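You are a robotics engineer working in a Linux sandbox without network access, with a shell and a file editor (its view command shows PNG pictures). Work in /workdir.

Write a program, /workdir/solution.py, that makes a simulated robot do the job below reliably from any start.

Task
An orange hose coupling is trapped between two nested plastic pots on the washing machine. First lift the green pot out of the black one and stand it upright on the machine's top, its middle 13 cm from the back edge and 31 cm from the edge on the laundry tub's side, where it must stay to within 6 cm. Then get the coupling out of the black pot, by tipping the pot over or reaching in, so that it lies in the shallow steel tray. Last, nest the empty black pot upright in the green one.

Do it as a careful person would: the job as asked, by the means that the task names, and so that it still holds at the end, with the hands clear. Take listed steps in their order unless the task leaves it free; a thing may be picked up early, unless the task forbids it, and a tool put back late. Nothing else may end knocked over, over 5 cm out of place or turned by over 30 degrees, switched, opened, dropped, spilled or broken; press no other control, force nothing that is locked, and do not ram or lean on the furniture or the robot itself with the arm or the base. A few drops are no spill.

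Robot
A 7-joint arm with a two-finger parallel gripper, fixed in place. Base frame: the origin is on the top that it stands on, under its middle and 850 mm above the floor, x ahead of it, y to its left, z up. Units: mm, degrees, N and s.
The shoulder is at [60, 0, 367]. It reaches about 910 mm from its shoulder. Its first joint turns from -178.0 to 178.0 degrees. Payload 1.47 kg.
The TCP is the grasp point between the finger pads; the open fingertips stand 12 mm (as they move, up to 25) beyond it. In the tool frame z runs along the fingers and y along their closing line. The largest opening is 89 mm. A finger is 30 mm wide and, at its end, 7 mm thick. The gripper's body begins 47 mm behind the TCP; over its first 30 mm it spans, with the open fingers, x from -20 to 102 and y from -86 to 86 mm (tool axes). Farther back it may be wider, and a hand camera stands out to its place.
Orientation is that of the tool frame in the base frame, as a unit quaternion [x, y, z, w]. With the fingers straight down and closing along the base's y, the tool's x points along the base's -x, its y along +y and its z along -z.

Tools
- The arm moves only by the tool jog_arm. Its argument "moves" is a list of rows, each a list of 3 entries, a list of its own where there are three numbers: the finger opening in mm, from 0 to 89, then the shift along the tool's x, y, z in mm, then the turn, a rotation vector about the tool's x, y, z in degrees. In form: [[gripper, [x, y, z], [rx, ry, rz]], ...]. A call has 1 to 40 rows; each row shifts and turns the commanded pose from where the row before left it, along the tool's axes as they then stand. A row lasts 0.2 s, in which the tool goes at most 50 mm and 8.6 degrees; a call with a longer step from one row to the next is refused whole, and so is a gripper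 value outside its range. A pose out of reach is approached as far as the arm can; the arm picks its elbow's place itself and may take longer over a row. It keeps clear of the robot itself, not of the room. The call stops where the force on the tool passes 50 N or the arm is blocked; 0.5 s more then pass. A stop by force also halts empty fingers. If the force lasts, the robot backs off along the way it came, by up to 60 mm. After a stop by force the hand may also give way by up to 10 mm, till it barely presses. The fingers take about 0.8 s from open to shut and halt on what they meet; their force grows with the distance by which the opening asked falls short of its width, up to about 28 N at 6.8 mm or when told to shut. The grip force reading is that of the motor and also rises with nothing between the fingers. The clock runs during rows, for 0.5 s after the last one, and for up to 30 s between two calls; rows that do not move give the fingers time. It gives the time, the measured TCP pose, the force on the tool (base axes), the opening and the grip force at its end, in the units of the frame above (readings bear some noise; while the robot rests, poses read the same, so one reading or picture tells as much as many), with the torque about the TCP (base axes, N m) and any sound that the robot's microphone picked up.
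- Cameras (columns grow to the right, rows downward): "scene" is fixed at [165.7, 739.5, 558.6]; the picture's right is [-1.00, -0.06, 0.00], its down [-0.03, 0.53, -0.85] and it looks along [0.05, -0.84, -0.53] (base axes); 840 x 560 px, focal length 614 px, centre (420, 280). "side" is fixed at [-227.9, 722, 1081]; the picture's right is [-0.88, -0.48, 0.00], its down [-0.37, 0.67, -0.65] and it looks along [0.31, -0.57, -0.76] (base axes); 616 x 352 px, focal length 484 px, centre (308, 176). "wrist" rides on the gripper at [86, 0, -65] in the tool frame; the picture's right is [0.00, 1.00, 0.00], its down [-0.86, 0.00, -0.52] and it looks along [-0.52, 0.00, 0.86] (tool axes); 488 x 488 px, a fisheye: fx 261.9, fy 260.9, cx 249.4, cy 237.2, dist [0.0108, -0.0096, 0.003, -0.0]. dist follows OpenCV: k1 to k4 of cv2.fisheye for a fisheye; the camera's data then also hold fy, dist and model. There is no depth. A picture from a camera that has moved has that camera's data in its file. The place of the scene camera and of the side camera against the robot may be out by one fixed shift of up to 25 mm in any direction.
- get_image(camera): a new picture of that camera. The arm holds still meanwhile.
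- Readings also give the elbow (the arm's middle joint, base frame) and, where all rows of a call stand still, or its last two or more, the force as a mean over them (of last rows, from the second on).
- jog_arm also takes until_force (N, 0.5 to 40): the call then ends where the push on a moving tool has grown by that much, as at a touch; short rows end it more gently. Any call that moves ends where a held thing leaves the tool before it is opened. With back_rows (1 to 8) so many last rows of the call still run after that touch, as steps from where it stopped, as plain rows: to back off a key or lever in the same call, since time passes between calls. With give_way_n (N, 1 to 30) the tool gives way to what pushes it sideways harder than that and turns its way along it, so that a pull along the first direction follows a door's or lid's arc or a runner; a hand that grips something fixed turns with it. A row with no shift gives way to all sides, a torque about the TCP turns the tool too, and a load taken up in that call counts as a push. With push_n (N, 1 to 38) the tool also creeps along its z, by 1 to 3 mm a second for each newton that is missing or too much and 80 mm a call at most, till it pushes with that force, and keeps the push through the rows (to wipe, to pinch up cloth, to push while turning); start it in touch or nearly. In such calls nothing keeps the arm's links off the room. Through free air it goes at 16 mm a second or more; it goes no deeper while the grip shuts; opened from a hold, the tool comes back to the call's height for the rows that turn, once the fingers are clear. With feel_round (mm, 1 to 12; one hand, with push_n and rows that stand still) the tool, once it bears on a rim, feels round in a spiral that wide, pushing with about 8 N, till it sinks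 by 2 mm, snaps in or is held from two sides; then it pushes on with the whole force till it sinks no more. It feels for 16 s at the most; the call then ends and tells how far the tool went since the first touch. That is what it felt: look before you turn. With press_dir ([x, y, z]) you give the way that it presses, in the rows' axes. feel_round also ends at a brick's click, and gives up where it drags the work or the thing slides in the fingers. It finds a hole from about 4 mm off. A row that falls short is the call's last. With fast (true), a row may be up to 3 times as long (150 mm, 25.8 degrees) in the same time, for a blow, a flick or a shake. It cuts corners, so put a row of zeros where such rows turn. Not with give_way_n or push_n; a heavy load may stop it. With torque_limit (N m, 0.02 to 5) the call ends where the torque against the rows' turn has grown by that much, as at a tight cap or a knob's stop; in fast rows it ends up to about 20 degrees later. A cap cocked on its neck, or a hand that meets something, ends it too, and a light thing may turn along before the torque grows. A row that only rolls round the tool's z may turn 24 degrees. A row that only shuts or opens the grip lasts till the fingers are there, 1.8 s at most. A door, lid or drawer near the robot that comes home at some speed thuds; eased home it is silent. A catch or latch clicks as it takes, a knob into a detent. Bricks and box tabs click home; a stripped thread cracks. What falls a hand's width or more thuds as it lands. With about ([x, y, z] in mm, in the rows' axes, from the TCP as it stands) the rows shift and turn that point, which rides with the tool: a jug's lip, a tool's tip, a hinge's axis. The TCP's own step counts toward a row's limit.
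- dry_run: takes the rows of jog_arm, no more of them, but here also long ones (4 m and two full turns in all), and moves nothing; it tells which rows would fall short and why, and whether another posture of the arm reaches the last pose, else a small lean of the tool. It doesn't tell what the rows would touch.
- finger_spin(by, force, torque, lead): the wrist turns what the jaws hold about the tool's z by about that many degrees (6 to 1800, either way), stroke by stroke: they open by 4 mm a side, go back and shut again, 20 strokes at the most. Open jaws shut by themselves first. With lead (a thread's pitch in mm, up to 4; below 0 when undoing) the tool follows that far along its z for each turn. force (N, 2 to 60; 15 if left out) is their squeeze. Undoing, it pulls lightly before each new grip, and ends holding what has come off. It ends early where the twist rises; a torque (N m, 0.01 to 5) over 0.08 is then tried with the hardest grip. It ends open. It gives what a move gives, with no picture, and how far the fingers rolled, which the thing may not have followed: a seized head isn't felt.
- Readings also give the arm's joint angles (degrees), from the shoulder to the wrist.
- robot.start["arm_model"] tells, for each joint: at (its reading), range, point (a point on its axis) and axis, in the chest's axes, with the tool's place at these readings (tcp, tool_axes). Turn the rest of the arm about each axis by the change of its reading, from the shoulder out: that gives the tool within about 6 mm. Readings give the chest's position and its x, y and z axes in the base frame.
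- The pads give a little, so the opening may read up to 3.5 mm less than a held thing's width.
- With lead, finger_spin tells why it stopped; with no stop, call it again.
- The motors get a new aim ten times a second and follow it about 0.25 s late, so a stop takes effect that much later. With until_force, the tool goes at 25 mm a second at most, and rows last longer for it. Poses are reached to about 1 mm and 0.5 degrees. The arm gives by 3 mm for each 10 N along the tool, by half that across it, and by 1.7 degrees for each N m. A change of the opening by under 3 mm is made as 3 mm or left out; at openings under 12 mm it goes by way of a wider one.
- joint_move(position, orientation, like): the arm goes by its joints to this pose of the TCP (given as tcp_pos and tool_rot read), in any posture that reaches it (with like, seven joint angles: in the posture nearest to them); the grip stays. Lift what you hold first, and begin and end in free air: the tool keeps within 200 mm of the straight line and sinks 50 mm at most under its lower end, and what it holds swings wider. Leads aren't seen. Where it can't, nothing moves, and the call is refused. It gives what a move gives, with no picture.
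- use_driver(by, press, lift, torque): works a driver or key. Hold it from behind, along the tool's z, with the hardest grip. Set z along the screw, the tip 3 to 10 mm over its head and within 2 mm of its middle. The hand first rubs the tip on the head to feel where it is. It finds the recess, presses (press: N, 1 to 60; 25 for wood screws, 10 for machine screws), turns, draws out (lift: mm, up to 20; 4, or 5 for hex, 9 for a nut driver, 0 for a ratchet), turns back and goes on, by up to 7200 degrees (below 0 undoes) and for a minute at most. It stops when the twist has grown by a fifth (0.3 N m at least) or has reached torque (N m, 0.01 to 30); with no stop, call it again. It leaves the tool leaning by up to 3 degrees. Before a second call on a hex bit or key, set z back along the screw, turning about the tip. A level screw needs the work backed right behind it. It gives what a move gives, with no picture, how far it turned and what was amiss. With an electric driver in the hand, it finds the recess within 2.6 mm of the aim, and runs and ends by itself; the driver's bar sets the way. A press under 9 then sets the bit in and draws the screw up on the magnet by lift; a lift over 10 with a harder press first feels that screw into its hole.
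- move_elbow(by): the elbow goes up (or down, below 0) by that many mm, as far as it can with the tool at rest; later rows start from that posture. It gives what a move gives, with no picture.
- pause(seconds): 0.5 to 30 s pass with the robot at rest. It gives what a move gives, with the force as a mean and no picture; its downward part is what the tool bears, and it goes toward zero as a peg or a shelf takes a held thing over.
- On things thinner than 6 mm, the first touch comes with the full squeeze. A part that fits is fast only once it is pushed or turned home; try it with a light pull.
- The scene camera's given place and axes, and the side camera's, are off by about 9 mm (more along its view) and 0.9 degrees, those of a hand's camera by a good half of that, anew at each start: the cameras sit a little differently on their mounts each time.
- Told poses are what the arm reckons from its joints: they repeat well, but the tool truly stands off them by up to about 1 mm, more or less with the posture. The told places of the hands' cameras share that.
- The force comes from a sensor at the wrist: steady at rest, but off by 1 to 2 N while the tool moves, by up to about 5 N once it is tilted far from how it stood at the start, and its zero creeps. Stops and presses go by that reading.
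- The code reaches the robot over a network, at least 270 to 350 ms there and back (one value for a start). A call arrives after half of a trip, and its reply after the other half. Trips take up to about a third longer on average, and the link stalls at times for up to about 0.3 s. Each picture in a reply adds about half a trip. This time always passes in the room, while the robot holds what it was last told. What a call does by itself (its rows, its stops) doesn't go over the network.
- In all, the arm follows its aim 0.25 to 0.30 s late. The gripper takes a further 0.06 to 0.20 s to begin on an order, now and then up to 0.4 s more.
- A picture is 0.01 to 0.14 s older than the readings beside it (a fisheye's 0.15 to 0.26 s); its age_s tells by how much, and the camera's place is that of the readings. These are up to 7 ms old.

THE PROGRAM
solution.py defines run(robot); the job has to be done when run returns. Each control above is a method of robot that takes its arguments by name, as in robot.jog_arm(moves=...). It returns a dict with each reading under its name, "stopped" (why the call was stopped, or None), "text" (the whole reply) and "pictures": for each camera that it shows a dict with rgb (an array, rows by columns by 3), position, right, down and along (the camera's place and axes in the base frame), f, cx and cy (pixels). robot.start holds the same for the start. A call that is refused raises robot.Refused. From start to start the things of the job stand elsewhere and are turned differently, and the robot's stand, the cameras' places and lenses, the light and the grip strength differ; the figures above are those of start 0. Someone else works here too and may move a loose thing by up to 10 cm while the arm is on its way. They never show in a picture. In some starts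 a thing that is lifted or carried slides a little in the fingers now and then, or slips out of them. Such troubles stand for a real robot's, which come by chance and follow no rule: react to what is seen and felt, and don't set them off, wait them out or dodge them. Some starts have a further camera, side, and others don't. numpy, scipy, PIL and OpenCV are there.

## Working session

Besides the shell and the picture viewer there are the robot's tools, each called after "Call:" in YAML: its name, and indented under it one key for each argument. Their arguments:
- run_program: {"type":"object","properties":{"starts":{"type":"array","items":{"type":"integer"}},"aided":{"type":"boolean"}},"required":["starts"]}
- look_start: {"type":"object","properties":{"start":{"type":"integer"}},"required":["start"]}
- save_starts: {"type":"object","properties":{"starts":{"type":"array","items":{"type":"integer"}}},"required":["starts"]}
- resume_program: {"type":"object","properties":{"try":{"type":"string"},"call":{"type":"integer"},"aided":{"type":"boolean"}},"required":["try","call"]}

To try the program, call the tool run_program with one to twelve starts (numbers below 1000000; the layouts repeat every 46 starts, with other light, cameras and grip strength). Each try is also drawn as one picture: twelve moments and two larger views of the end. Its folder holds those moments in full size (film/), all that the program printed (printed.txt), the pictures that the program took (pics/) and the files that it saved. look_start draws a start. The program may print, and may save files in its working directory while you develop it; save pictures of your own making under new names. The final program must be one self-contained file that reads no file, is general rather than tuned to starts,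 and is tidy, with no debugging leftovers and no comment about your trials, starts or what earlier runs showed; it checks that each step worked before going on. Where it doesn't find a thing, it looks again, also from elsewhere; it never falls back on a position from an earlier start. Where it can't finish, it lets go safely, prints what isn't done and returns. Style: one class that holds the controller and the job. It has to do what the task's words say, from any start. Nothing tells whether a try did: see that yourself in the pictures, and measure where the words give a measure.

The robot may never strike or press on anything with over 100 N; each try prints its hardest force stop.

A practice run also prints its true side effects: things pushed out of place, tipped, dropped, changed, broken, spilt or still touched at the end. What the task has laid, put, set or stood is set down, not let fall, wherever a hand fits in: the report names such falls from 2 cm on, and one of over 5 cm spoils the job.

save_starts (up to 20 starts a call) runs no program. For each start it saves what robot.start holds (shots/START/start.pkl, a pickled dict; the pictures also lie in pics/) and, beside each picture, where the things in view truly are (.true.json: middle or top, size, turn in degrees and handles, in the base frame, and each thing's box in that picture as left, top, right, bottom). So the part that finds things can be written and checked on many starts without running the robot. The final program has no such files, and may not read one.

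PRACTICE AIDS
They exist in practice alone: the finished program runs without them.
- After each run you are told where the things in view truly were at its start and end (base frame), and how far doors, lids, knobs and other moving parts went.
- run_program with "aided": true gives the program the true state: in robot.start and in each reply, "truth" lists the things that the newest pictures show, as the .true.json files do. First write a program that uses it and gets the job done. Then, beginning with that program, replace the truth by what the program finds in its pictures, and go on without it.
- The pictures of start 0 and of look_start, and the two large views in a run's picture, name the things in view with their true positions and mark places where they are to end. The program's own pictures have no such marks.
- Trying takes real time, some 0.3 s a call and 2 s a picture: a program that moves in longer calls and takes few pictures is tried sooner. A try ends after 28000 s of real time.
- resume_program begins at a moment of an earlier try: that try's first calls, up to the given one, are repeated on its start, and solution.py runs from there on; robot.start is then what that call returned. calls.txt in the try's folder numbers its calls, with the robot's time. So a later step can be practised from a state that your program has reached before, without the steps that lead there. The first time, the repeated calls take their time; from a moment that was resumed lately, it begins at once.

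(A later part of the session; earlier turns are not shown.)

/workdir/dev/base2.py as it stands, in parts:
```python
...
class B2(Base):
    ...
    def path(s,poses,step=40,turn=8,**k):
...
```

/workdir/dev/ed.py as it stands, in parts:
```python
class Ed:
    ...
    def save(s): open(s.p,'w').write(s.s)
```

View /workdir/runs/025_start30/film.png

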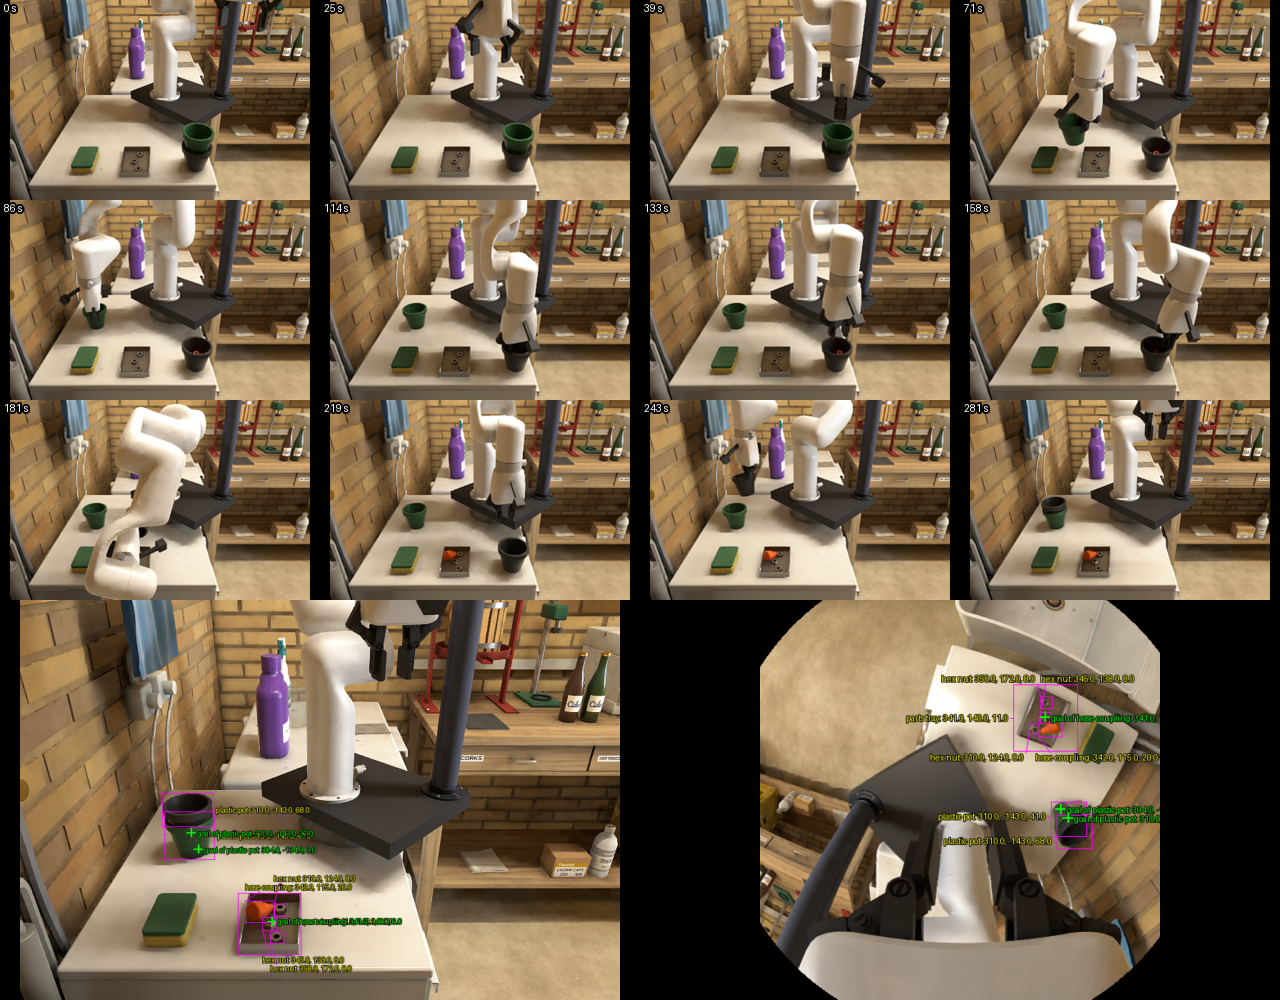

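```bash
cd /workdir && cat src/c_job.py
```

```text
# ---------------------------------------------------------------- the robot and its job

class PotJob:
    """Controller and job. A step that cannot be finished raises RuntimeError."""

    def __init__(self, robot):
        self.robot = robot
        self.reading = robot.start
        self.aim = self.pose
        self.opening = min(89.0, robot.start["grip_width"])
        self.mount = np.zeros(6)
        self.top = self.tray = self.sponge = self.coupling = self.held = None
        self.pots = {}
        self.overviews = []

    def run(self):
        steps = [("find the pots and the machine's top", self.survey),
                 ("stand the green pot at its place", self.stand_green_pot),
                 ("lay the coupling in the tray", self.lay_coupling),
                 ("nest the black pot in the green one", self.nest_black_pot),
                 ("check the tray once more", self.finish)]
        for done, (_, step) in enumerate(steps):
            try:
                step()
            except (RuntimeError, ValueError, self.robot.Refused) as trouble:
                self.let_go()
                print(f"Stopped: {trouble}. Not done: " + "; ".join(name for name, _ in steps[done:]) + ".")
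                return
        print("Done: the coupling lies in the tray and the black pot is nested in the green one.")

    def finish(self):
        """See that the coupling still lies in the tray, and take the hand well clear."""
        self.lay_coupling()
        self.travel(self.overviews[0])

    # ------------------------------------------------------------ moving

    @property
    def pose(self):
        return np.array(self.reading["tcp_pos"], float), Rotation.from_quat(self.reading["tool_rot"]).as_matrix()

    def follow(self, poses, step=40.0, **guard):
        """Jog straight from pose to pose; True if the last was reached."""
        rows, (position, axes) = [], self.aim
        for goal, goal_axes in poses:
            swing = turn_between(axes, goal_axes)
            count = int(max(1, np.ceil(np.linalg.norm(goal - position) / step), np.ceil(np.linalg.norm(swing) / 8)))
            for i in range(count):
                shift = (goal - position) / count @ axes @ turn(swing * i / count)
                rows.append([float(self.opening), shift.tolist(), (swing / count).tolist()])
            position, axes = goal, goal_axes
        for start in range(0, len(rows), 40):
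            self.reading = self.robot.jog_arm(moves=rows[start:start + 40], **guard)
            if self.reading["stopped"]:
                break
        arrived = (not self.reading["stopped"] and np.linalg.norm(self.pose[0] - position) < 5
                   and np.linalg.norm(turn_between(self.pose[1], axes)) < 3)
        self.aim = (position, axes) if arrived else self.pose
        return arrived

    def touch(self, pose, force, step=2.5):
        """Creep toward a pose until something resists; returns how far short of it the tool stopped."""
        self.follow([pose], step, until_force=force)
        return np.linalg.norm(self.pose[0] - pose[0])

    def rise_to(self, z):
        return self.aim[0][2] > z - 2 or self.follow([at_height(self.aim, z)], 25)

    def posture(self, pose):
        """Joint angles for a pose, well inside their ranges and with the forearm clear of the wall; or None."""
        model, twist = self.robot.start["arm_model"], twist_of(pose)
        chest, chest_axes = np.array(self.robot.start["chest position"]), np.array(self.robot.start["chest axes"])
        joints = solve_arm(model, chest_axes @ (pose[0] - chest), chest_axes @ pose[1],
                           [bearing(pose[0]), -15, 0, 140, 0, 50, -twist])
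        low, high = np.transpose(model["range"])
        if joints is None or np.any(joints < low + 5) or np.any(joints > high - 5):
            return None
        forearm = chest + np.linspace(*arm_pose(model, joints)[2][[3, 5]], 8) @ chest_axes
        clear = all(gap_to(obstacle, forearm).min() > 80 for obstacle in self.wall_and_towel())
        return joints if clear and abs(joints[4]) < 100 and max(abs(joints[6]), abs(twist)) < 140 else None

    def swing_to(self, pose):
        """Go to a pose by the joints, which also sets the arm's posture right."""
        joints = self.posture(pose)
        if joints is None:
            return False
        try:
            self.reading = self.robot.joint_move(position=pose[0].tolist(), like=joints.tolist(),
                                                 orientation=Rotation.from_matrix(pose[1]).as_quat().tolist())
        except self.robot.Refused:
            return False
        arrived = not self.reading["stopped"] and np.linalg.norm(self.pose[0] - pose[0]) < 5
        self.aim = pose if arrived else self.pose
        return arrived

    def mind_elbow(self):
        """Raise the elbow if it strays to the side; False if the upper arm has wound up too far for that."""
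        if abs(self.reading["joint angles"][2]) > 70:
            return False
        wrist = self.aim[0] - WRIST_BEHIND * self.aim[1][:, 2]
        if abs((self.reading["elbow"] - SHOULDER) @ unit(bearing(wrist) + 90)) > 150:
            self.reading = self.robot.move_elbow(by=250.0)
        return True

    def glide(self, path, step=40.0):
        """Follow a long path leg by leg, minding the elbow between the legs; True if its end was reached."""
        legs = np.array_split(np.arange(len(path)), len(path) // 10 + 1)
        return all(self.follow([path[i] for i in leg], step) and self.mind_elbow() for leg in legs)

    def travel(self, pose):
        """Go to a pose over whatever stands between, carrying a load low; True if it was reached."""
        loaded, path = self.holding(), arc(self.aim, pose)
        heights = np.array([position[2] for position, _ in path])
        heights = np.maximum(heights.min() if loaded else np.maximum(heights, 135),
                             maximum_filter1d([self.safe_height(each) for each in path], 3))
        path = [at_height(each, z) for each, z in zip(path, heights)]
        if self.rise_to(heights[0]) and self.glide(path[1:] + [pose], 25 if loaded else 40):
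            return True
        if loaded and not self.holding():
            return False
        z = max(heights.max() + 50, 200)
        if not self.rise_to(z):  # the arm is folded too tightly: go outward, with the fingers down
            position, axes = self.aim
            outward = max(0, 260 - apart(position, SHOULDER)) * unit(bearing(position))
            self.follow([at_height((position + outward, down(camera_heading(axes))), z)])
        return self.aim[0][2] > z - 40 and self.swing_to(at_height(pose, max(z, pose[0][2]))) and self.follow([pose])

    def set_opening(self, opening):
        self.opening = opening
        self.reading = self.robot.jog_arm(moves=[[float(opening), [0, 0, 0], [0, 0, 0]]] * 2)

    def take(self, name, thing, pose, widths):
        """Creep to a pose and shut the fingers; True if they then hold something as wide as this thing."""
        start, opening = self.aim, self.opening
        if self.touch(pose, 5, 4) < 7:
            self.set_opening(0)
            if widths[0] < self.reading["grip_width"] < widths[1]:
                self.note_hold(name, thing)
                self.follow([shifted(self.aim, 15 * UP)], 5)
                return self.holding()
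            self.set_opening(opening)
        self.follow([start], 15)
        return False

    def note_hold(self, name, thing):
        """Note the pose of the thing in the fingers, in the tool's frame."""
        position, axes = self.pose
        self.held = Record(name=name, width=self.reading["grip_width"], origin=(thing.origin - position) @ axes,
                           axis=thing.axis @ axes, points=(thing.points - position) @ axes)

    def held_pose(self):
        position, axes = self.pose
        return position + axes @ self.held.origin, axes @ self.held.axis

    def holding(self):
        """Whether a thing is still in the fingers; one that has just left them is taken to be below."""
        if self.held is not None and self.reading["grip_width"] < max(1.5, self.held.width / 5):
            below = self.held_pose()[0] * FLAT
            if self.held.name in POT_TINT:
                self.pots[self.held.name] = pot_at(below + POT_HEIGHT * UP)
            else:
                self.coupling = coupling_at(below)
            self.held = None
        return self.held is not None

    def release(self, opening, retreat):
        self.set_opening(min(opening, 89))
        self.held = None
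        self.follow([shifted(self.aim, retreat)], 15)

    def let_go(self):
        """Set down whatever is held where it is, and raise the hand."""
        if self.holding():
            self.touch(at_height(self.aim, -5 - (self.held.points @ self.aim[1].T)[:, 2].min()), 3)
            self.release(self.reading["grip_width"] + 16, -50 * self.aim[1][:, 2])
        self.rise_to(200)

    # ------------------------------------------------------------ room to move

    def free_pots(self):
        return {name: pot for name, pot in self.pots.items() if not (self.holding() and name == self.held.name)}

    def wall_and_towel(self):
        if self.top is None:
            return []
        along, outward, _ = self.top.axes.T
        back = self.top.middle + outward * TOP_SIZE[1] / 2
        return [block(back + 100 * outward, (0, 2000), (3000, 200), self.top.yaw),
                block(back + 130 * along, (325, 590), (360, 140), self.top.yaw)]

    def obstacles(self, skip=()):
        """Everything known to stand in the hand's way, but for the loose things named in skip."""
        found = {name: block(pot.middle, (0, pot.points[:, 2].max()), (40 * (not pot.upright), 0),
                             heading_of(pot.axis), RIM_OUT) for name, pot in self.free_pots().items()}
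        if self.tray:
            found["tray"] = block(self.tray.middle, (0, TRAY_HEIGHT), TRAY_SIZE, self.tray.yaw)
        if self.sponge:
            found["sponge"] = self.sponge
        return STAND + self.wall_and_towel() + [obstacle for name, obstacle in found.items() if name not in skip]

    def clearance(self, points, skip=()):
        return min(gap_to(obstacle, points).min() for obstacle in self.obstacles(skip))

    def swept_points(self, pose):
        """Points on the hand and its load, with the tool at a pose."""
        points = hand_points(pose, self.reading["grip_width"])
        return np.r_[points, pose[0] + self.held.points @ pose[1].T] if self.holding() else points

    def safe_height(self, pose):
        """The least TCP height at which the hand and its load pass over the low things near a pose."""
        points = self.swept_points(at_height(pose, 0))
        beneath = np.max([obstacle.heights[1] * (gap_to(obstacle, points * FLAT + UP) < 25)
                          for obstacle in self.obstacles() if obstacle.heights[1] < 200], 0)
        return (beneath - points[:, 2]).max() + 22

    def choose(self, options, skip=(), wanted=15.0):
        """The cheapest of these (cost, pose) options that the arm reaches with room to spare; or None."""
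        ranked = []
        for cost, pose in options:
            room = self.clearance(self.swept_points(pose), skip)
            if room > 1:
                ranked.append((cost + 8 * max(0, wanted - room), pose))
        return next((pose for _, pose in sorted(ranked, key=first) if self.posture(pose) is not None), None)

    def headings(self, point, twist=0.0):
        """Camera headings for work at a point, each with its cost; twist is the best one against the arm's bearing."""
        now = camera_heading(self.aim[1])
        return [(0.3 * abs(other - twist) + 0.1 * abs(wrap(bearing(point) + other - now)), bearing(point) + other)
                for other in np.arange(-90.0, 91, 15)]

    def places_near(self, point, within, room):
        """Places on the top, nearest to a point first, that have so much room all round."""
        rings = [radius * unit(AROUND[::10]) for radius in range(10, within + 1, 10)]
        places = point * FLAT + np.vstack([np.zeros(3), *rings])
        gaps = np.min([gap_to(obstacle, places + UP) for obstacle in self.obstacles()], 0)
        return places[(gaps > room) & (within_top(self.top, places) > room) & (apart(places, SHOULDER) > 215)]

    # ------------------------------------------------------------ looking

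    def look(self):
        """A view from the hand, with the hand and its load masked."""
        picture = self.robot.get_image(camera="wrist")["pictures"]["wrist"]
        view = without_hand(remounted(make_view(picture), self.mount), self.pose, self.reading["grip_width"])
        if self.holding():
            view.with_load = view
            view = without(view, self.pose[0] + self.held.points @ self.pose[1].T)
        return view

    def look_down_on(self, point, z, twist):
        """A view with the camera nearly over a point and the TCP at about height z."""
        options = []
        for (cost, heading), back, lift in product(self.headings(point, twist), (80, 60, 30, -20), (0, 60)):
            place = point * FLAT - back * unit(heading) + (z + lift) * UP
            options.append((cost + 2 * (80 - back) + lift, (place, down(heading))))
        pose = self.choose(options)
        if pose is not None:
            self.travel(pose)
        return self.look()

    def search(self, find, near, z, twist=0.0):
        """Look for a thing over where it was last, then from the overviews, and then from over where it shows."""
        for overview in [None] + self.overviews:
            if overview is not None:
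                self.travel(at_height(overview, 260) if self.holding() else overview)
                found = find(self.look())
                if found is None:
                    continue
                near = found.middle
            for _ in range(3):
                found = find(self.look_down_on(near, z, twist))
                if found is None:
                    break
                if apart(found.middle, near) < 25:
                    return found
                near = found.middle
        return None

    def see_pot(self, view, colour, middle=None, half=330):
        """Note where an upright pot is, if the view shows it."""
        heights = (POT_HEIGHT, STACKED_RIM if colour == "green" else NESTED_RIM)
        rim = find_rim(view, colour, self.top.middle if middle is None else middle, half, heights)
        if rim is None or within_top(self.top, rim.centre) < 0:
            return None
        self.note_pot(colour, rim.centre)
        return self.pots[colour]

    def note_pot(self, colour, rim):
        """Note an upright pot, and the other one too if the rim's height shows that it stands in that."""
        self.pots[colour] = pot_at(rim)
        if rim[2] > POT_HEIGHT + 20:
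            self.pots["black" if colour == "green" else "green"] = pot_at(np.r_[rim[:2], POT_HEIGHT])

    def see_fallen_pot(self, view, colour):
< truncated lines 296-445 >
...  pose = self.pinch_pose(pot, colour)
            if pose is None and not pot.upright:
                self.turn_fallen_pot(colour)
            if pose is None or not self.travel(shifted(pose, -55 * pose[1][:, 2])):
                return False
            if pot.upright and not self.see_pot(self.look(), colour, pot.origin, 130):
                return False
            if np.linalg.norm(self.pots[colour].origin - pot.origin) < 3:
                return self.take(colour, pot, pose, (2.5, 16))
        return False

    def turn_fallen_pot(self, colour):
        """Straddle a fallen pot without squeezing it, and turn it on the spot till its rim can be pinched."""
        pot = self.pots[colour]
        place, way = pot.middle * FLAT + 47 * UP, heading_of(pot.axis)
        self.set_opening(89)
        for swing in sorted(range(-180, 180, 15), key=abs):
            turned = [resting(pot_at, place, leaning(way + swing + slack, POT_LYING), 0.0) for slack in (-10, 10)]
            if all(self.pinch_pose(each, colour) for each in turned):
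                break
        else:
            raise RuntimeError(f"the {colour} pot has fallen where the hand has no room")
        pose = self.choose([(abs(wrap(heading + swing / 2 - bearing(place))), (place, down(heading)))
                            for heading in (way, way + 180)], [colour])
        if pose is not None and self.travel(shifted(pose, 75 * UP)) and self.touch(pose, 4, 4) < 7:
            self.set_opening(78)
            path = [(place, frame(part) @ pose[1]) for part in np.linspace(0, swing, 25)[1:]]
            self.follow(list(takewhile(lambda each: self.choose([(0, each)], [colour]), path)), until_force=6)
            self.set_opening(89)
        self.rise_to(130)

    def see_held_pot(self):
        """Look how the pot sits in the fingers; returns the view."""
        view = self.look()
        rim = fit_held_pot(view.with_load, *self.pose, *self.held_pose())
        if rim.share > 0.4:
            self.note_hold(self.held.name, pot_at(rim.centre, rim.axis))
        return view

    def pot_pose(self, rim, headings, skip):
        """The hand's pose that has the held pot upright with its rim at a place, or None."""
        options = []
        for cost, heading in headings:
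            axes = down(heading, 0, -POT_TAPER)
            axes = righting(axes @ self.held.axis) @ axes
            options.append((cost, (rim - axes @ self.held.origin, axes)))
        return self.choose(options, skip, wanted=25)

    def set_pot_down(self, rim, above, skip=()):
        """Carry the held pot over a place and lower it there; True if it then stands with its rim at that place."""
        pose = self.pot_pose(rim, self.headings(rim), skip)
        if pose is None or not self.travel(shifted(pose, above * UP)) or not self.holding():
            return False
        self.see_tray(self.see_held_pot())
        pose = self.pot_pose(rim, [(0, camera_heading(pose[1]))], skip)
        if pose is None or not self.follow([shifted(pose, above * UP)], 10):
            return False
        lowest = shifted(pose, -14 * UP)
        short = self.touch(lowest, 3)
        if short > 27 and self.holding():
            short = self.touch(lowest, 4)
        if not self.holding():
            return False
        if not 2 < short < 36:
            self.follow([shifted(pose, above * UP)], 10)
            return False
        self.pots[self.held.name] = pot_at(rim)
        self.release(30, -60 * self.aim[1][:, 2])
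        return True

    def stand_pot(self, near, within):
        """Stand the held pot on the top, near a point; False if it left the fingers before."""
        for attempt in range(5):
            places = self.places_near(near, within, RIM_OUT + 12)[5 * (attempt // 2):]
            if len(places) == 0:
                raise RuntimeError(f"there is no room to stand the {self.held.name} pot")
            set_down = self.set_pot_down(places[0] + POT_HEIGHT * UP, 32)
            if not self.holding():
                return set_down
        raise RuntimeError(f"the {self.held.name} pot meets something before it stands")

    # ------------------------------------------------------------ the coupling

    def see_coupling(self, view):
        """Note the coupling's pose and what it rests on, if the view shows it."""
        region, fits = self.top.middle + rectangle(TOP_SIZE + 20, self.top.yaw, 50)[0], []
        for level in (0.28, 0.45):
            outline = orange_outline(view, region, level)
            if outline is None:
                break
            rough = onto_plane(view, outline.mean(0), 20)
            floor, place = 0.0, "top"
            if apart(rough, self.pots["black"].middle) < 30:
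                floor, place = POT_FLOOR, "pot"
            elif self.tray and within_tray(self.tray, rough) > 0:
                floor, place = TRAY_FLOOR, "tray"
            fits.append(fit_outline(view, outline, coupling_at, COUPLING_LYING, floor))
            fits[-1].place = place
            if fits[-1].misfit < 1.0:
                break
        if not fits:
            return None
        self.coupling = min(fits, key=lambda fit: fit.misfit)
        return self.coupling

    def seek_coupling(self):
        def find(view):
            self.see_pot(view, "black")
            self.see_tray(view)
            return self.see_coupling(view)

        coupling = self.search(find, (self.coupling or self.pots["black"]).middle, 150)
        if coupling is None:
            raise RuntimeError("the coupling is nowhere to be seen")
        return coupling

    def lay_coupling(self):
        """Take the coupling to the tray from wherever it is, till a look shows it lying there."""
        for _ in range(10):
            coupling = self.seek_coupling()
            if coupling.place == "tray" and not coupling.upright:
                return
            pose = self.grasp_pose(coupling)
            if pose is None and coupling.place == "pot":
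                self.pour_coupling()
            elif pose is None:
                self.make_room(coupling)
            elif self.pick_coupling(coupling, pose):
                self.put_in_tray()
        raise RuntimeError("the coupling would not stay in the fingers or in the tray")

    def grasp_pose(self, coupling):
        """Open the fingers for a grasp from above and return its pose; None if there is no room for any.

        A standing coupling is taken by its neck, a lying one across its base or else by its two ends.
        """
        in_pot, foot, axis = coupling.place == "pot", coupling.origin, coupling.axis
        if coupling.upright:
            neck = foot + 41 * UP
            if in_pot:  # keep the fingers off the pot's wall
                offset = (neck - self.pots["black"].origin) * FLAT
                neck = neck - offset * max(0.5, 1 - 3 / max(np.linalg.norm(offset), 3))
            grasps, tilts, shifts = [(34, neck, self.headings(neck))], (0, -8, 8), (0,)
        elif in_pot:
            return None
        else:
            def ways(first_way, skews):
                return [(10 * abs(skew) + abs(wrap(way - bearing(foot))), way + skew)
                        for way, skew in product(heading_of(axis) + first_way + np.array([0, 180]), skews)]

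            base, middle = foot + 11 * axis, foot + 21 * axis - 3 * UP
            grasps = [(46, base, ways(0, [0])), (64, middle, ways(90, [0]))]
            tilts, shifts = (0, -20, 20, -35, 35), (0, -8, 8)
            if not self.beside_black_pot(coupling):  # a skew grip holds poorly, so the pot had better give way
                grasps.append((46, base, ways(0, [-40, -20, 20, 40])))
        for opening, grip, headings in grasps:
            options = []
            for (cost, heading), tilt, shift in product(headings, tilts, shifts):
                axes = down(heading, tilt)
                place = grip + shift * unit(heading) - (14 + abs(tilt) / 8) * axes[:, 2]
                options.append((cost + 20 * (abs(tilt) + abs(shift)), (place, axes)))
            self.set_opening(opening)
            pose = self.choose(options, ["black"] * in_pot)
            if pose is not None:
                return pose
        return None

    def beside_black_pot(self, coupling):
        return apart(self.pots["black"].middle, coupling.middle) < 110

    def make_room(self, coupling):
        """Stand the black pot farther off, if that is what keeps the fingers from the coupling."""
        source = self.pots["black"].middle
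        if not self.beside_black_pot(coupling):
            raise RuntimeError("the coupling is where the hand has no room")
        if self.pick_pot("black"):
            places = self.places_near(source, 400, RIM_OUT + 20)
            self.stand_pot(max(places, key=lambda place: min(apart(place, coupling.middle), 140), default=source), 30)

    def pick_coupling(self, coupling, pose):
        """Take the coupling with the hand at a pose, if a last look shows it unmoved; True if it is then held."""
        if not self.travel(shifted(pose, 80 * UP)):
            return False
        view, pot = self.look(), self.pots["black"]
        if coupling.place == "pot":
            seen = self.see_pot(view, "black", pot.origin, 130)
            still_there = seen and apart(seen.middle, pot.middle) < 4
        else:
            seen = self.see_coupling(view)
            still_there = seen and apart(seen.middle, coupling.middle) < 7
        if not still_there:
            return False
        across, axis = pose[1][:, 1], coupling.axis  # shutting fingers centre the coupling and square it to their pads
        along = across @ axis
        axis = across * np.sign(along) if abs(along) > 0.8 else (axis - along * across) / np.sqrt(1 - along ** 2)
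        foot = coupling.middle + across * (across @ (pose[0] - coupling.middle)) - COUPLING_MIDDLE * axis
        return self.take("coupling", coupling_at(foot, axis), pose, (self.opening - 22, self.opening - 3))

    def laying_axes(self):
        """Tool axes, each with its cost, that have the held coupling along a wall of the tray and past its balance."""
        by_neck, options = self.held.axis[2] < -0.7, []
        for side, skew, roll in product((0, 90, 180, 270), (-12, -6, 0, 6, 12), (-90, 90) if by_neck else (0,)):
            axes = down(self.tray.yaw + side + skew, 53 * by_neck) @ frame(roll)
            twisting = abs(twist_of((self.tray.middle, axes)) - twist_of(self.aim))
            options.append((0.1 * abs(skew) + 0.03 * twisting + 8 * by_neck * (side % 180 > 0), axes))
        return options

    def tray_pose(self, orientations, margin):
        """The hand's pose that has the held coupling on the tray's floor, a margin off the walls; or None."""
        if self.held.axis[2] < -0.7:  # the neck tapers, so a narrower grip tells how far the coupling has slid
            (foot, axis), slide = self.held_pose(), (self.held.width - self.reading["grip_width"]) / NECK_TAPER
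            self.note_hold("coupling", coupling_at(foot - slide * axis, axis))
        tray, held, options = self.tray, self.held, []
        spots = tray.middle + np.array(list(product(range(-54, 55, 2), range(-38, 39, 2), [0]))) @ frame(tray.yaw).T
        fingers = np.concatenate([finger_points(held.width + 8, side) for side in (-1, 1)])
        for cost, axes in orientations:
            points, axis = held.points @ axes.T, axes @ held.axis
            under, way = UP - axis * axis[2], unit(heading_of(axis))
            edge = axes @ held.origin - COUPLING[0, 0] * under / np.linalg.norm(under)
            offset = -edge * FLAT + (TRAY_FLOOR - points[:, 2].min()) * UP
            low = [point for point in offset + np.r_[points, fingers @ axes.T] if point[2] < TRAY_HEIGHT + 8]
            body = spots[:, None] + np.outer((4, 17, 30, 42), way)
            radii = np.array([16, 16, 9, 7])
            walls = np.c_[within_tray(tray, spots[:, None] + low), within_tray(tray, body) - radii].min(1)
            nuts = [(apart(body, nut) - radii - NUT_RADIUS).min(1) for nut in tray.nuts]
            room = np.min([np.minimum(7.0, 3 * (walls - margin)), *nuts], 0)
            best = np.argmax(room - 0.001 * apart(spots, tray.middle))
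            options.append((cost - room[best], (spots[best] + offset, axes)))
        return self.choose(options, ["tray"], wanted=8)

    def put_in_tray(self):
        """Lay the held coupling in the tray, each time farther from the walls if something stops it early."""
        for margin, tolerance in ((1.5, 14), (4, 14), (8, 14), (12, 24)):
            tray = self.search(self.see_tray, (self.tray or self.top).middle, 115, twist=-75)
            pose = self.tray_pose(self.laying_axes(), margin) if tray and self.holding() else None
            ready = pose is not None and self.travel(shifted(pose, 42 * UP)) and shows_tray(self.look(), tray)
            if ready and self.holding():
                pose = self.tray_pose([(0, pose[1])], margin) or pose
                if self.follow([shifted(pose, 42 * UP), shifted(pose, 28 * UP)], 15):
                    self.touch(shifted(pose, -10 * UP), 2.5)
                if self.holding() and self.pose[0][2] - pose[0][2] < tolerance:
                    self.coupling = coupling_at(*self.held_pose())
                    self.release(self.reading["grip_width"] + 8, 10 * UP - 40 * self.aim[1][:, 2])
            if not self.holding():
                return
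        raise RuntimeError("the coupling could not be set down in the tray")

    def pour_coupling(self):
        """Tip the black pot over the tray, for a coupling that lies in it too low for the fingers."""
        source = self.pots["black"].middle
        if not self.pick_pot("black"):
            return
        tray = self.search(self.see_tray, (self.tray or self.top).middle, 140, twist=75)
        if tray and self.holding():
            lip = self.held.origin + RIM_OUT * np.cross(self.held.axis, [1, 0, 0])

            def tipped(heading, lean):
                axes = down(heading, 0, lean)
                pose = (tray.middle + 25 * unit(heading + 90) - axes @ lip) * FLAT, axes
                return at_height(pose, TRAY_HEIGHT + 5 - self.swept_points(pose)[:, 2].min())

            last = self.choose([(abs(skew), tipped(tray.yaw + side + skew, 100))
                                for side, skew in product((90, 270), (-30, -15, 0, 15, 30))], ["tray"])
            if last is None:
                raise RuntimeError("there is no room to tip the black pot over the tray")
            path = [tipped(heading_of(last[1][:, 0]), lean) for lean in np.linspace(-POT_TAPER, 100, 28)]
            if self.travel(path[0]) and self.follow(path):
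                self.reading = self.robot.pause(seconds=1.5)
                self.follow([shifted(each, 40 * UP) for each in path[::-2]])
                self.coupling = coupling_at(tray.middle)
        if self.holding():
            self.stand_pot(source, 300)


def run(robot):
    PotJob(robot).run()
```

```bash
cd /workdir && ls runs/025_start30/pics | head -80; cat > dev/mont.py <<'E'
import sys,glob,os
from PIL import Image, ImageDraw
d=sys.argv[1]; out=sys.argv[2]
fs=sorted(glob.glob(d+'/pics/*wrist.png'))
lo=int(sys.argv[3]) if len(sys.argv)>3 else 0
hi=int(sys.argv[4]) if len(sys.argv)>4 else len(fs)
fs=fs[lo:hi]
W=400;cols=4;rows=(len(fs)+cols-1)//cols
im=Image.new('RGB',(W*cols,W*rows))
for i,f in enumerate(fs):
    p=Image.open(f).convert('RGB').resize((W,W)); ImageDraw.Draw(p).text((4,4),os.path.basename(f),fill=(255,255,0))
    im.paste(p,(W*(i%cols),W*(i//cols)))
im.save(out)
E
python3 dev/mont.py runs/025_start30 pics/m30.png 9 21
```

```text
000_scene.json
000_scene.png
000_side.json
000_side.png
000_wrist.json
000_wrist.png
007_wrist.json
007_wrist.png
011_wrist.json
011_wrist.png
015_wrist.json
015_wrist.png
017_wrist.json
017_wrist.png
021_wrist.json
021_wrist.png
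025_wrist.json
025_wrist.png
030_wrist.json
030_wrist.png
039_wrist.json
039_wrist.png
047_wrist.json
047_wrist.png
051_wrist.json
051_wrist.png
055_wrist.json
055_wrist.png
061_wrist.json
061_wrist.png
064_wrist.json
064_wrist.png
068_wrist.json
068_wrist.png
073_wrist.json
073_wrist.png
077_wrist.json
077_wrist.png
086_wrist.json
086_wrist.png
096_wrist.json
096_wrist.png
104_wrist.json
104_wrist.png
107_wrist.json
107_wrist.png
110_wrist.json
110_wrist.png
119_wrist.json
119_wrist.png
123_wrist.json
123_wrist.png
130_wrist.json
130_wrist.png
133_wrist.json
133_wrist.png
```

View /workdir/pics/m30.png

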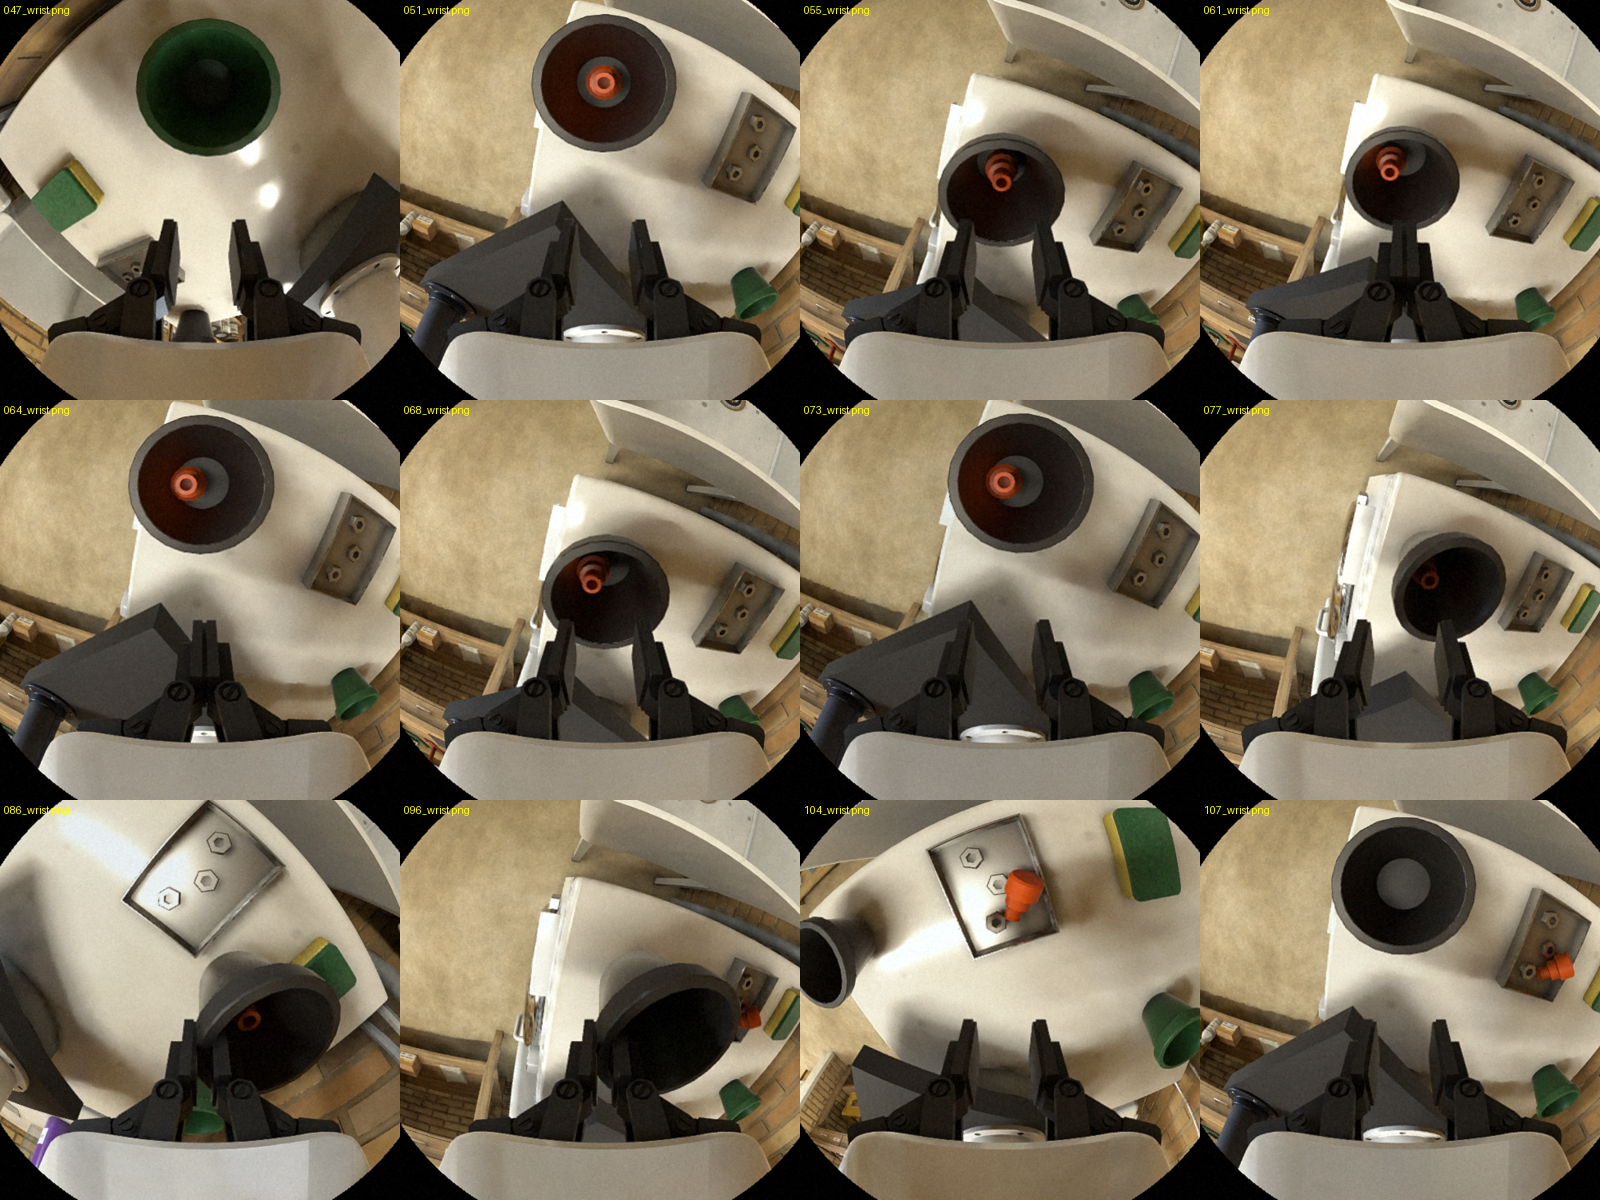

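View /workdir/runs/025_start31/film.png

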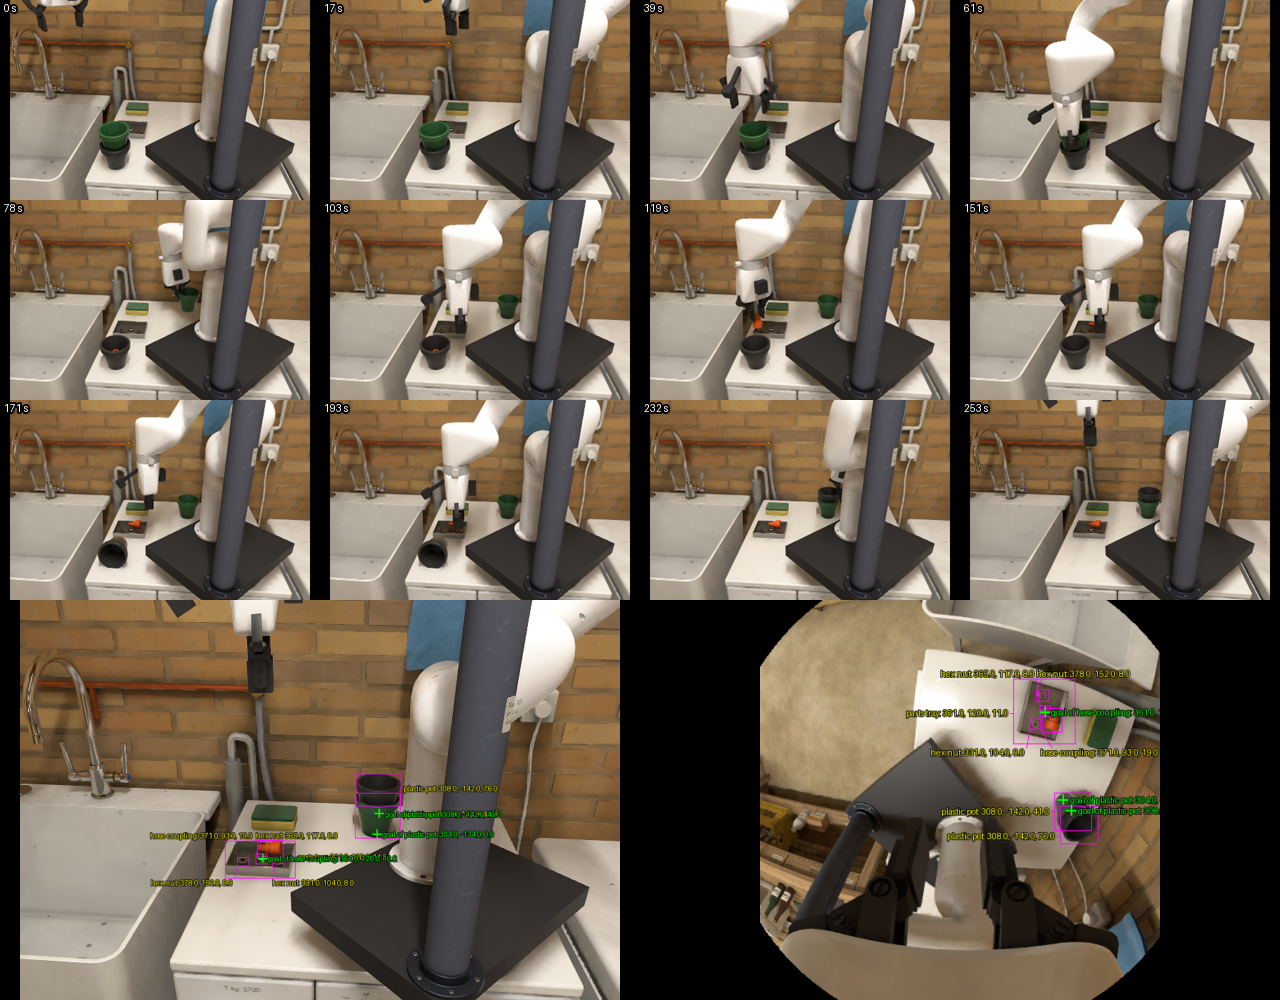

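View /workdir/runs/025_start33/film.png

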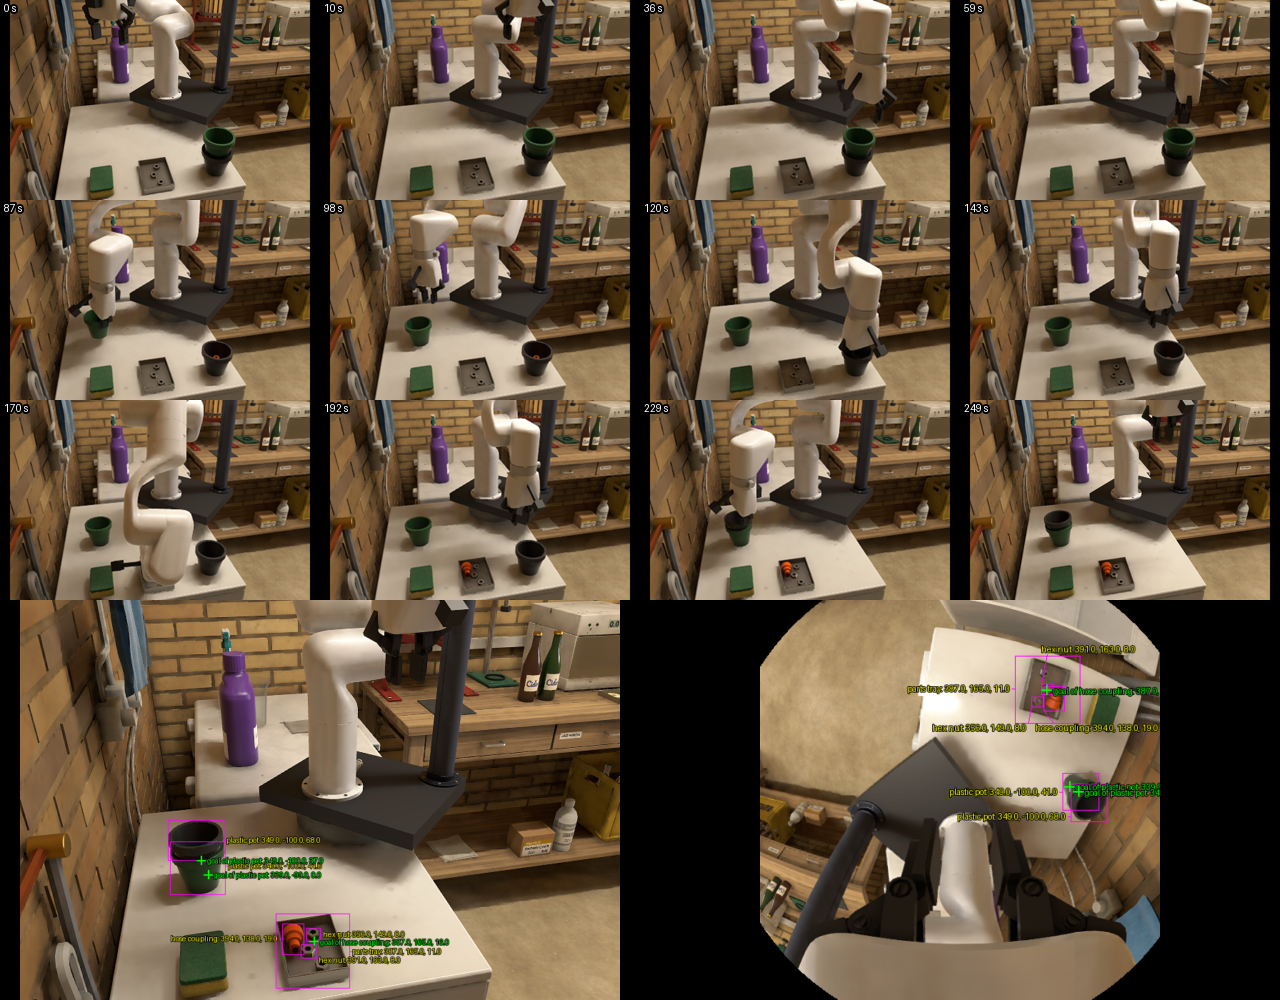

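View /workdir/runs/025_start37/film.png

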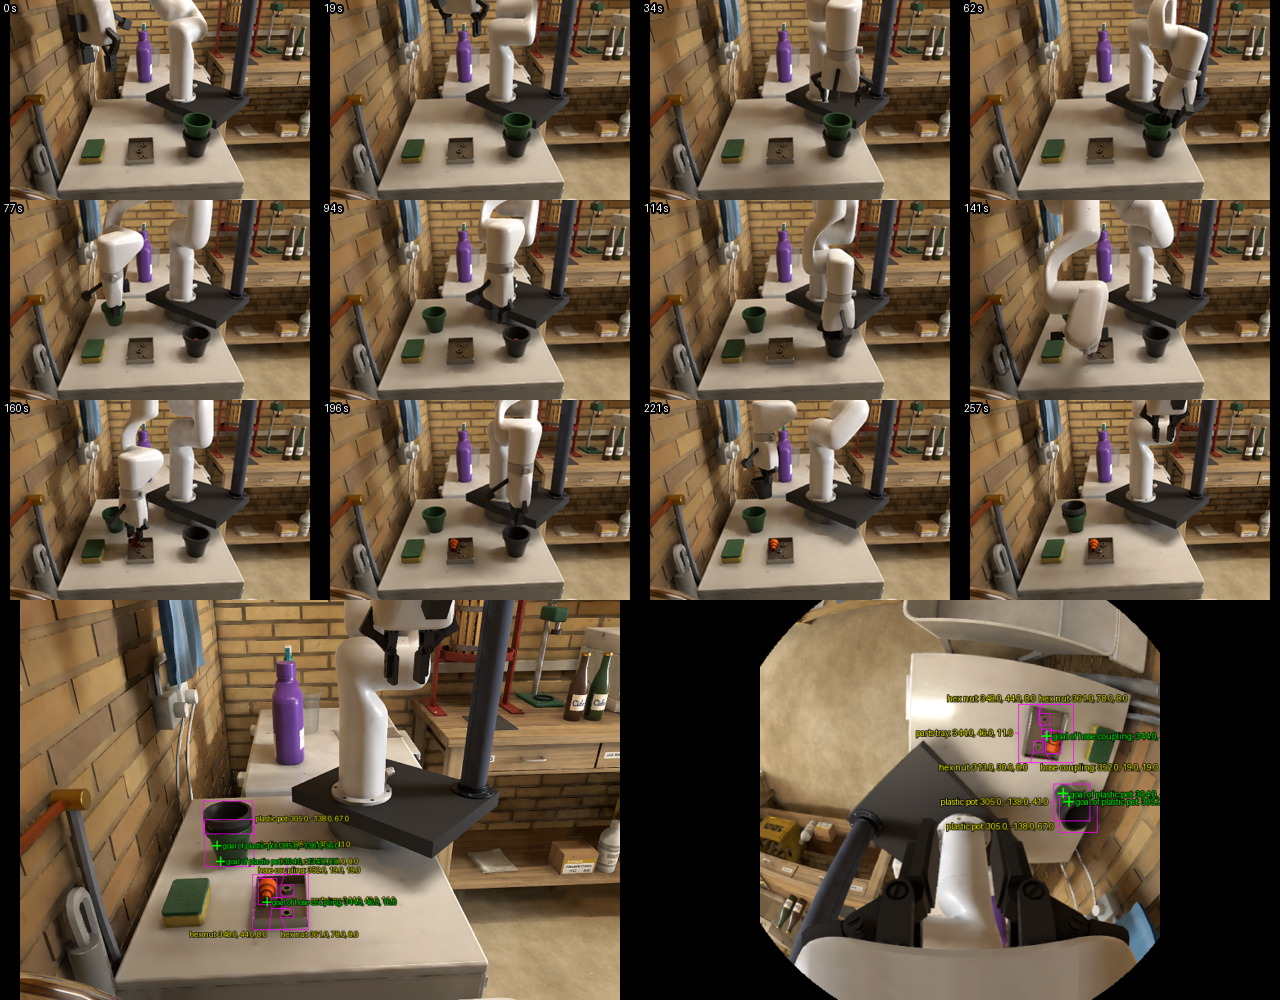

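```bash
cd /workdir && python3 dev/mont.py runs/025_start31 pics/m31.png 13 29; python3 dev/mont.py runs/025_start33 pics/m33.png 9 21; python3 dev/mont.py runs/025_start37 pics/m37.png 9 25; for s in $(seq 30 41); do echo $s $(wc -l < runs/025_start$s/calls.txt) $(grep -c get_image runs/025_start$s/calls.txt); done
```

```text
30 108 25
31 105 25
32 84 20
33 97 24
34 89 20
35 93 21
36 89 20
37 109 24
38 90 20
39 87 20
40 90 20
41 90 20
```

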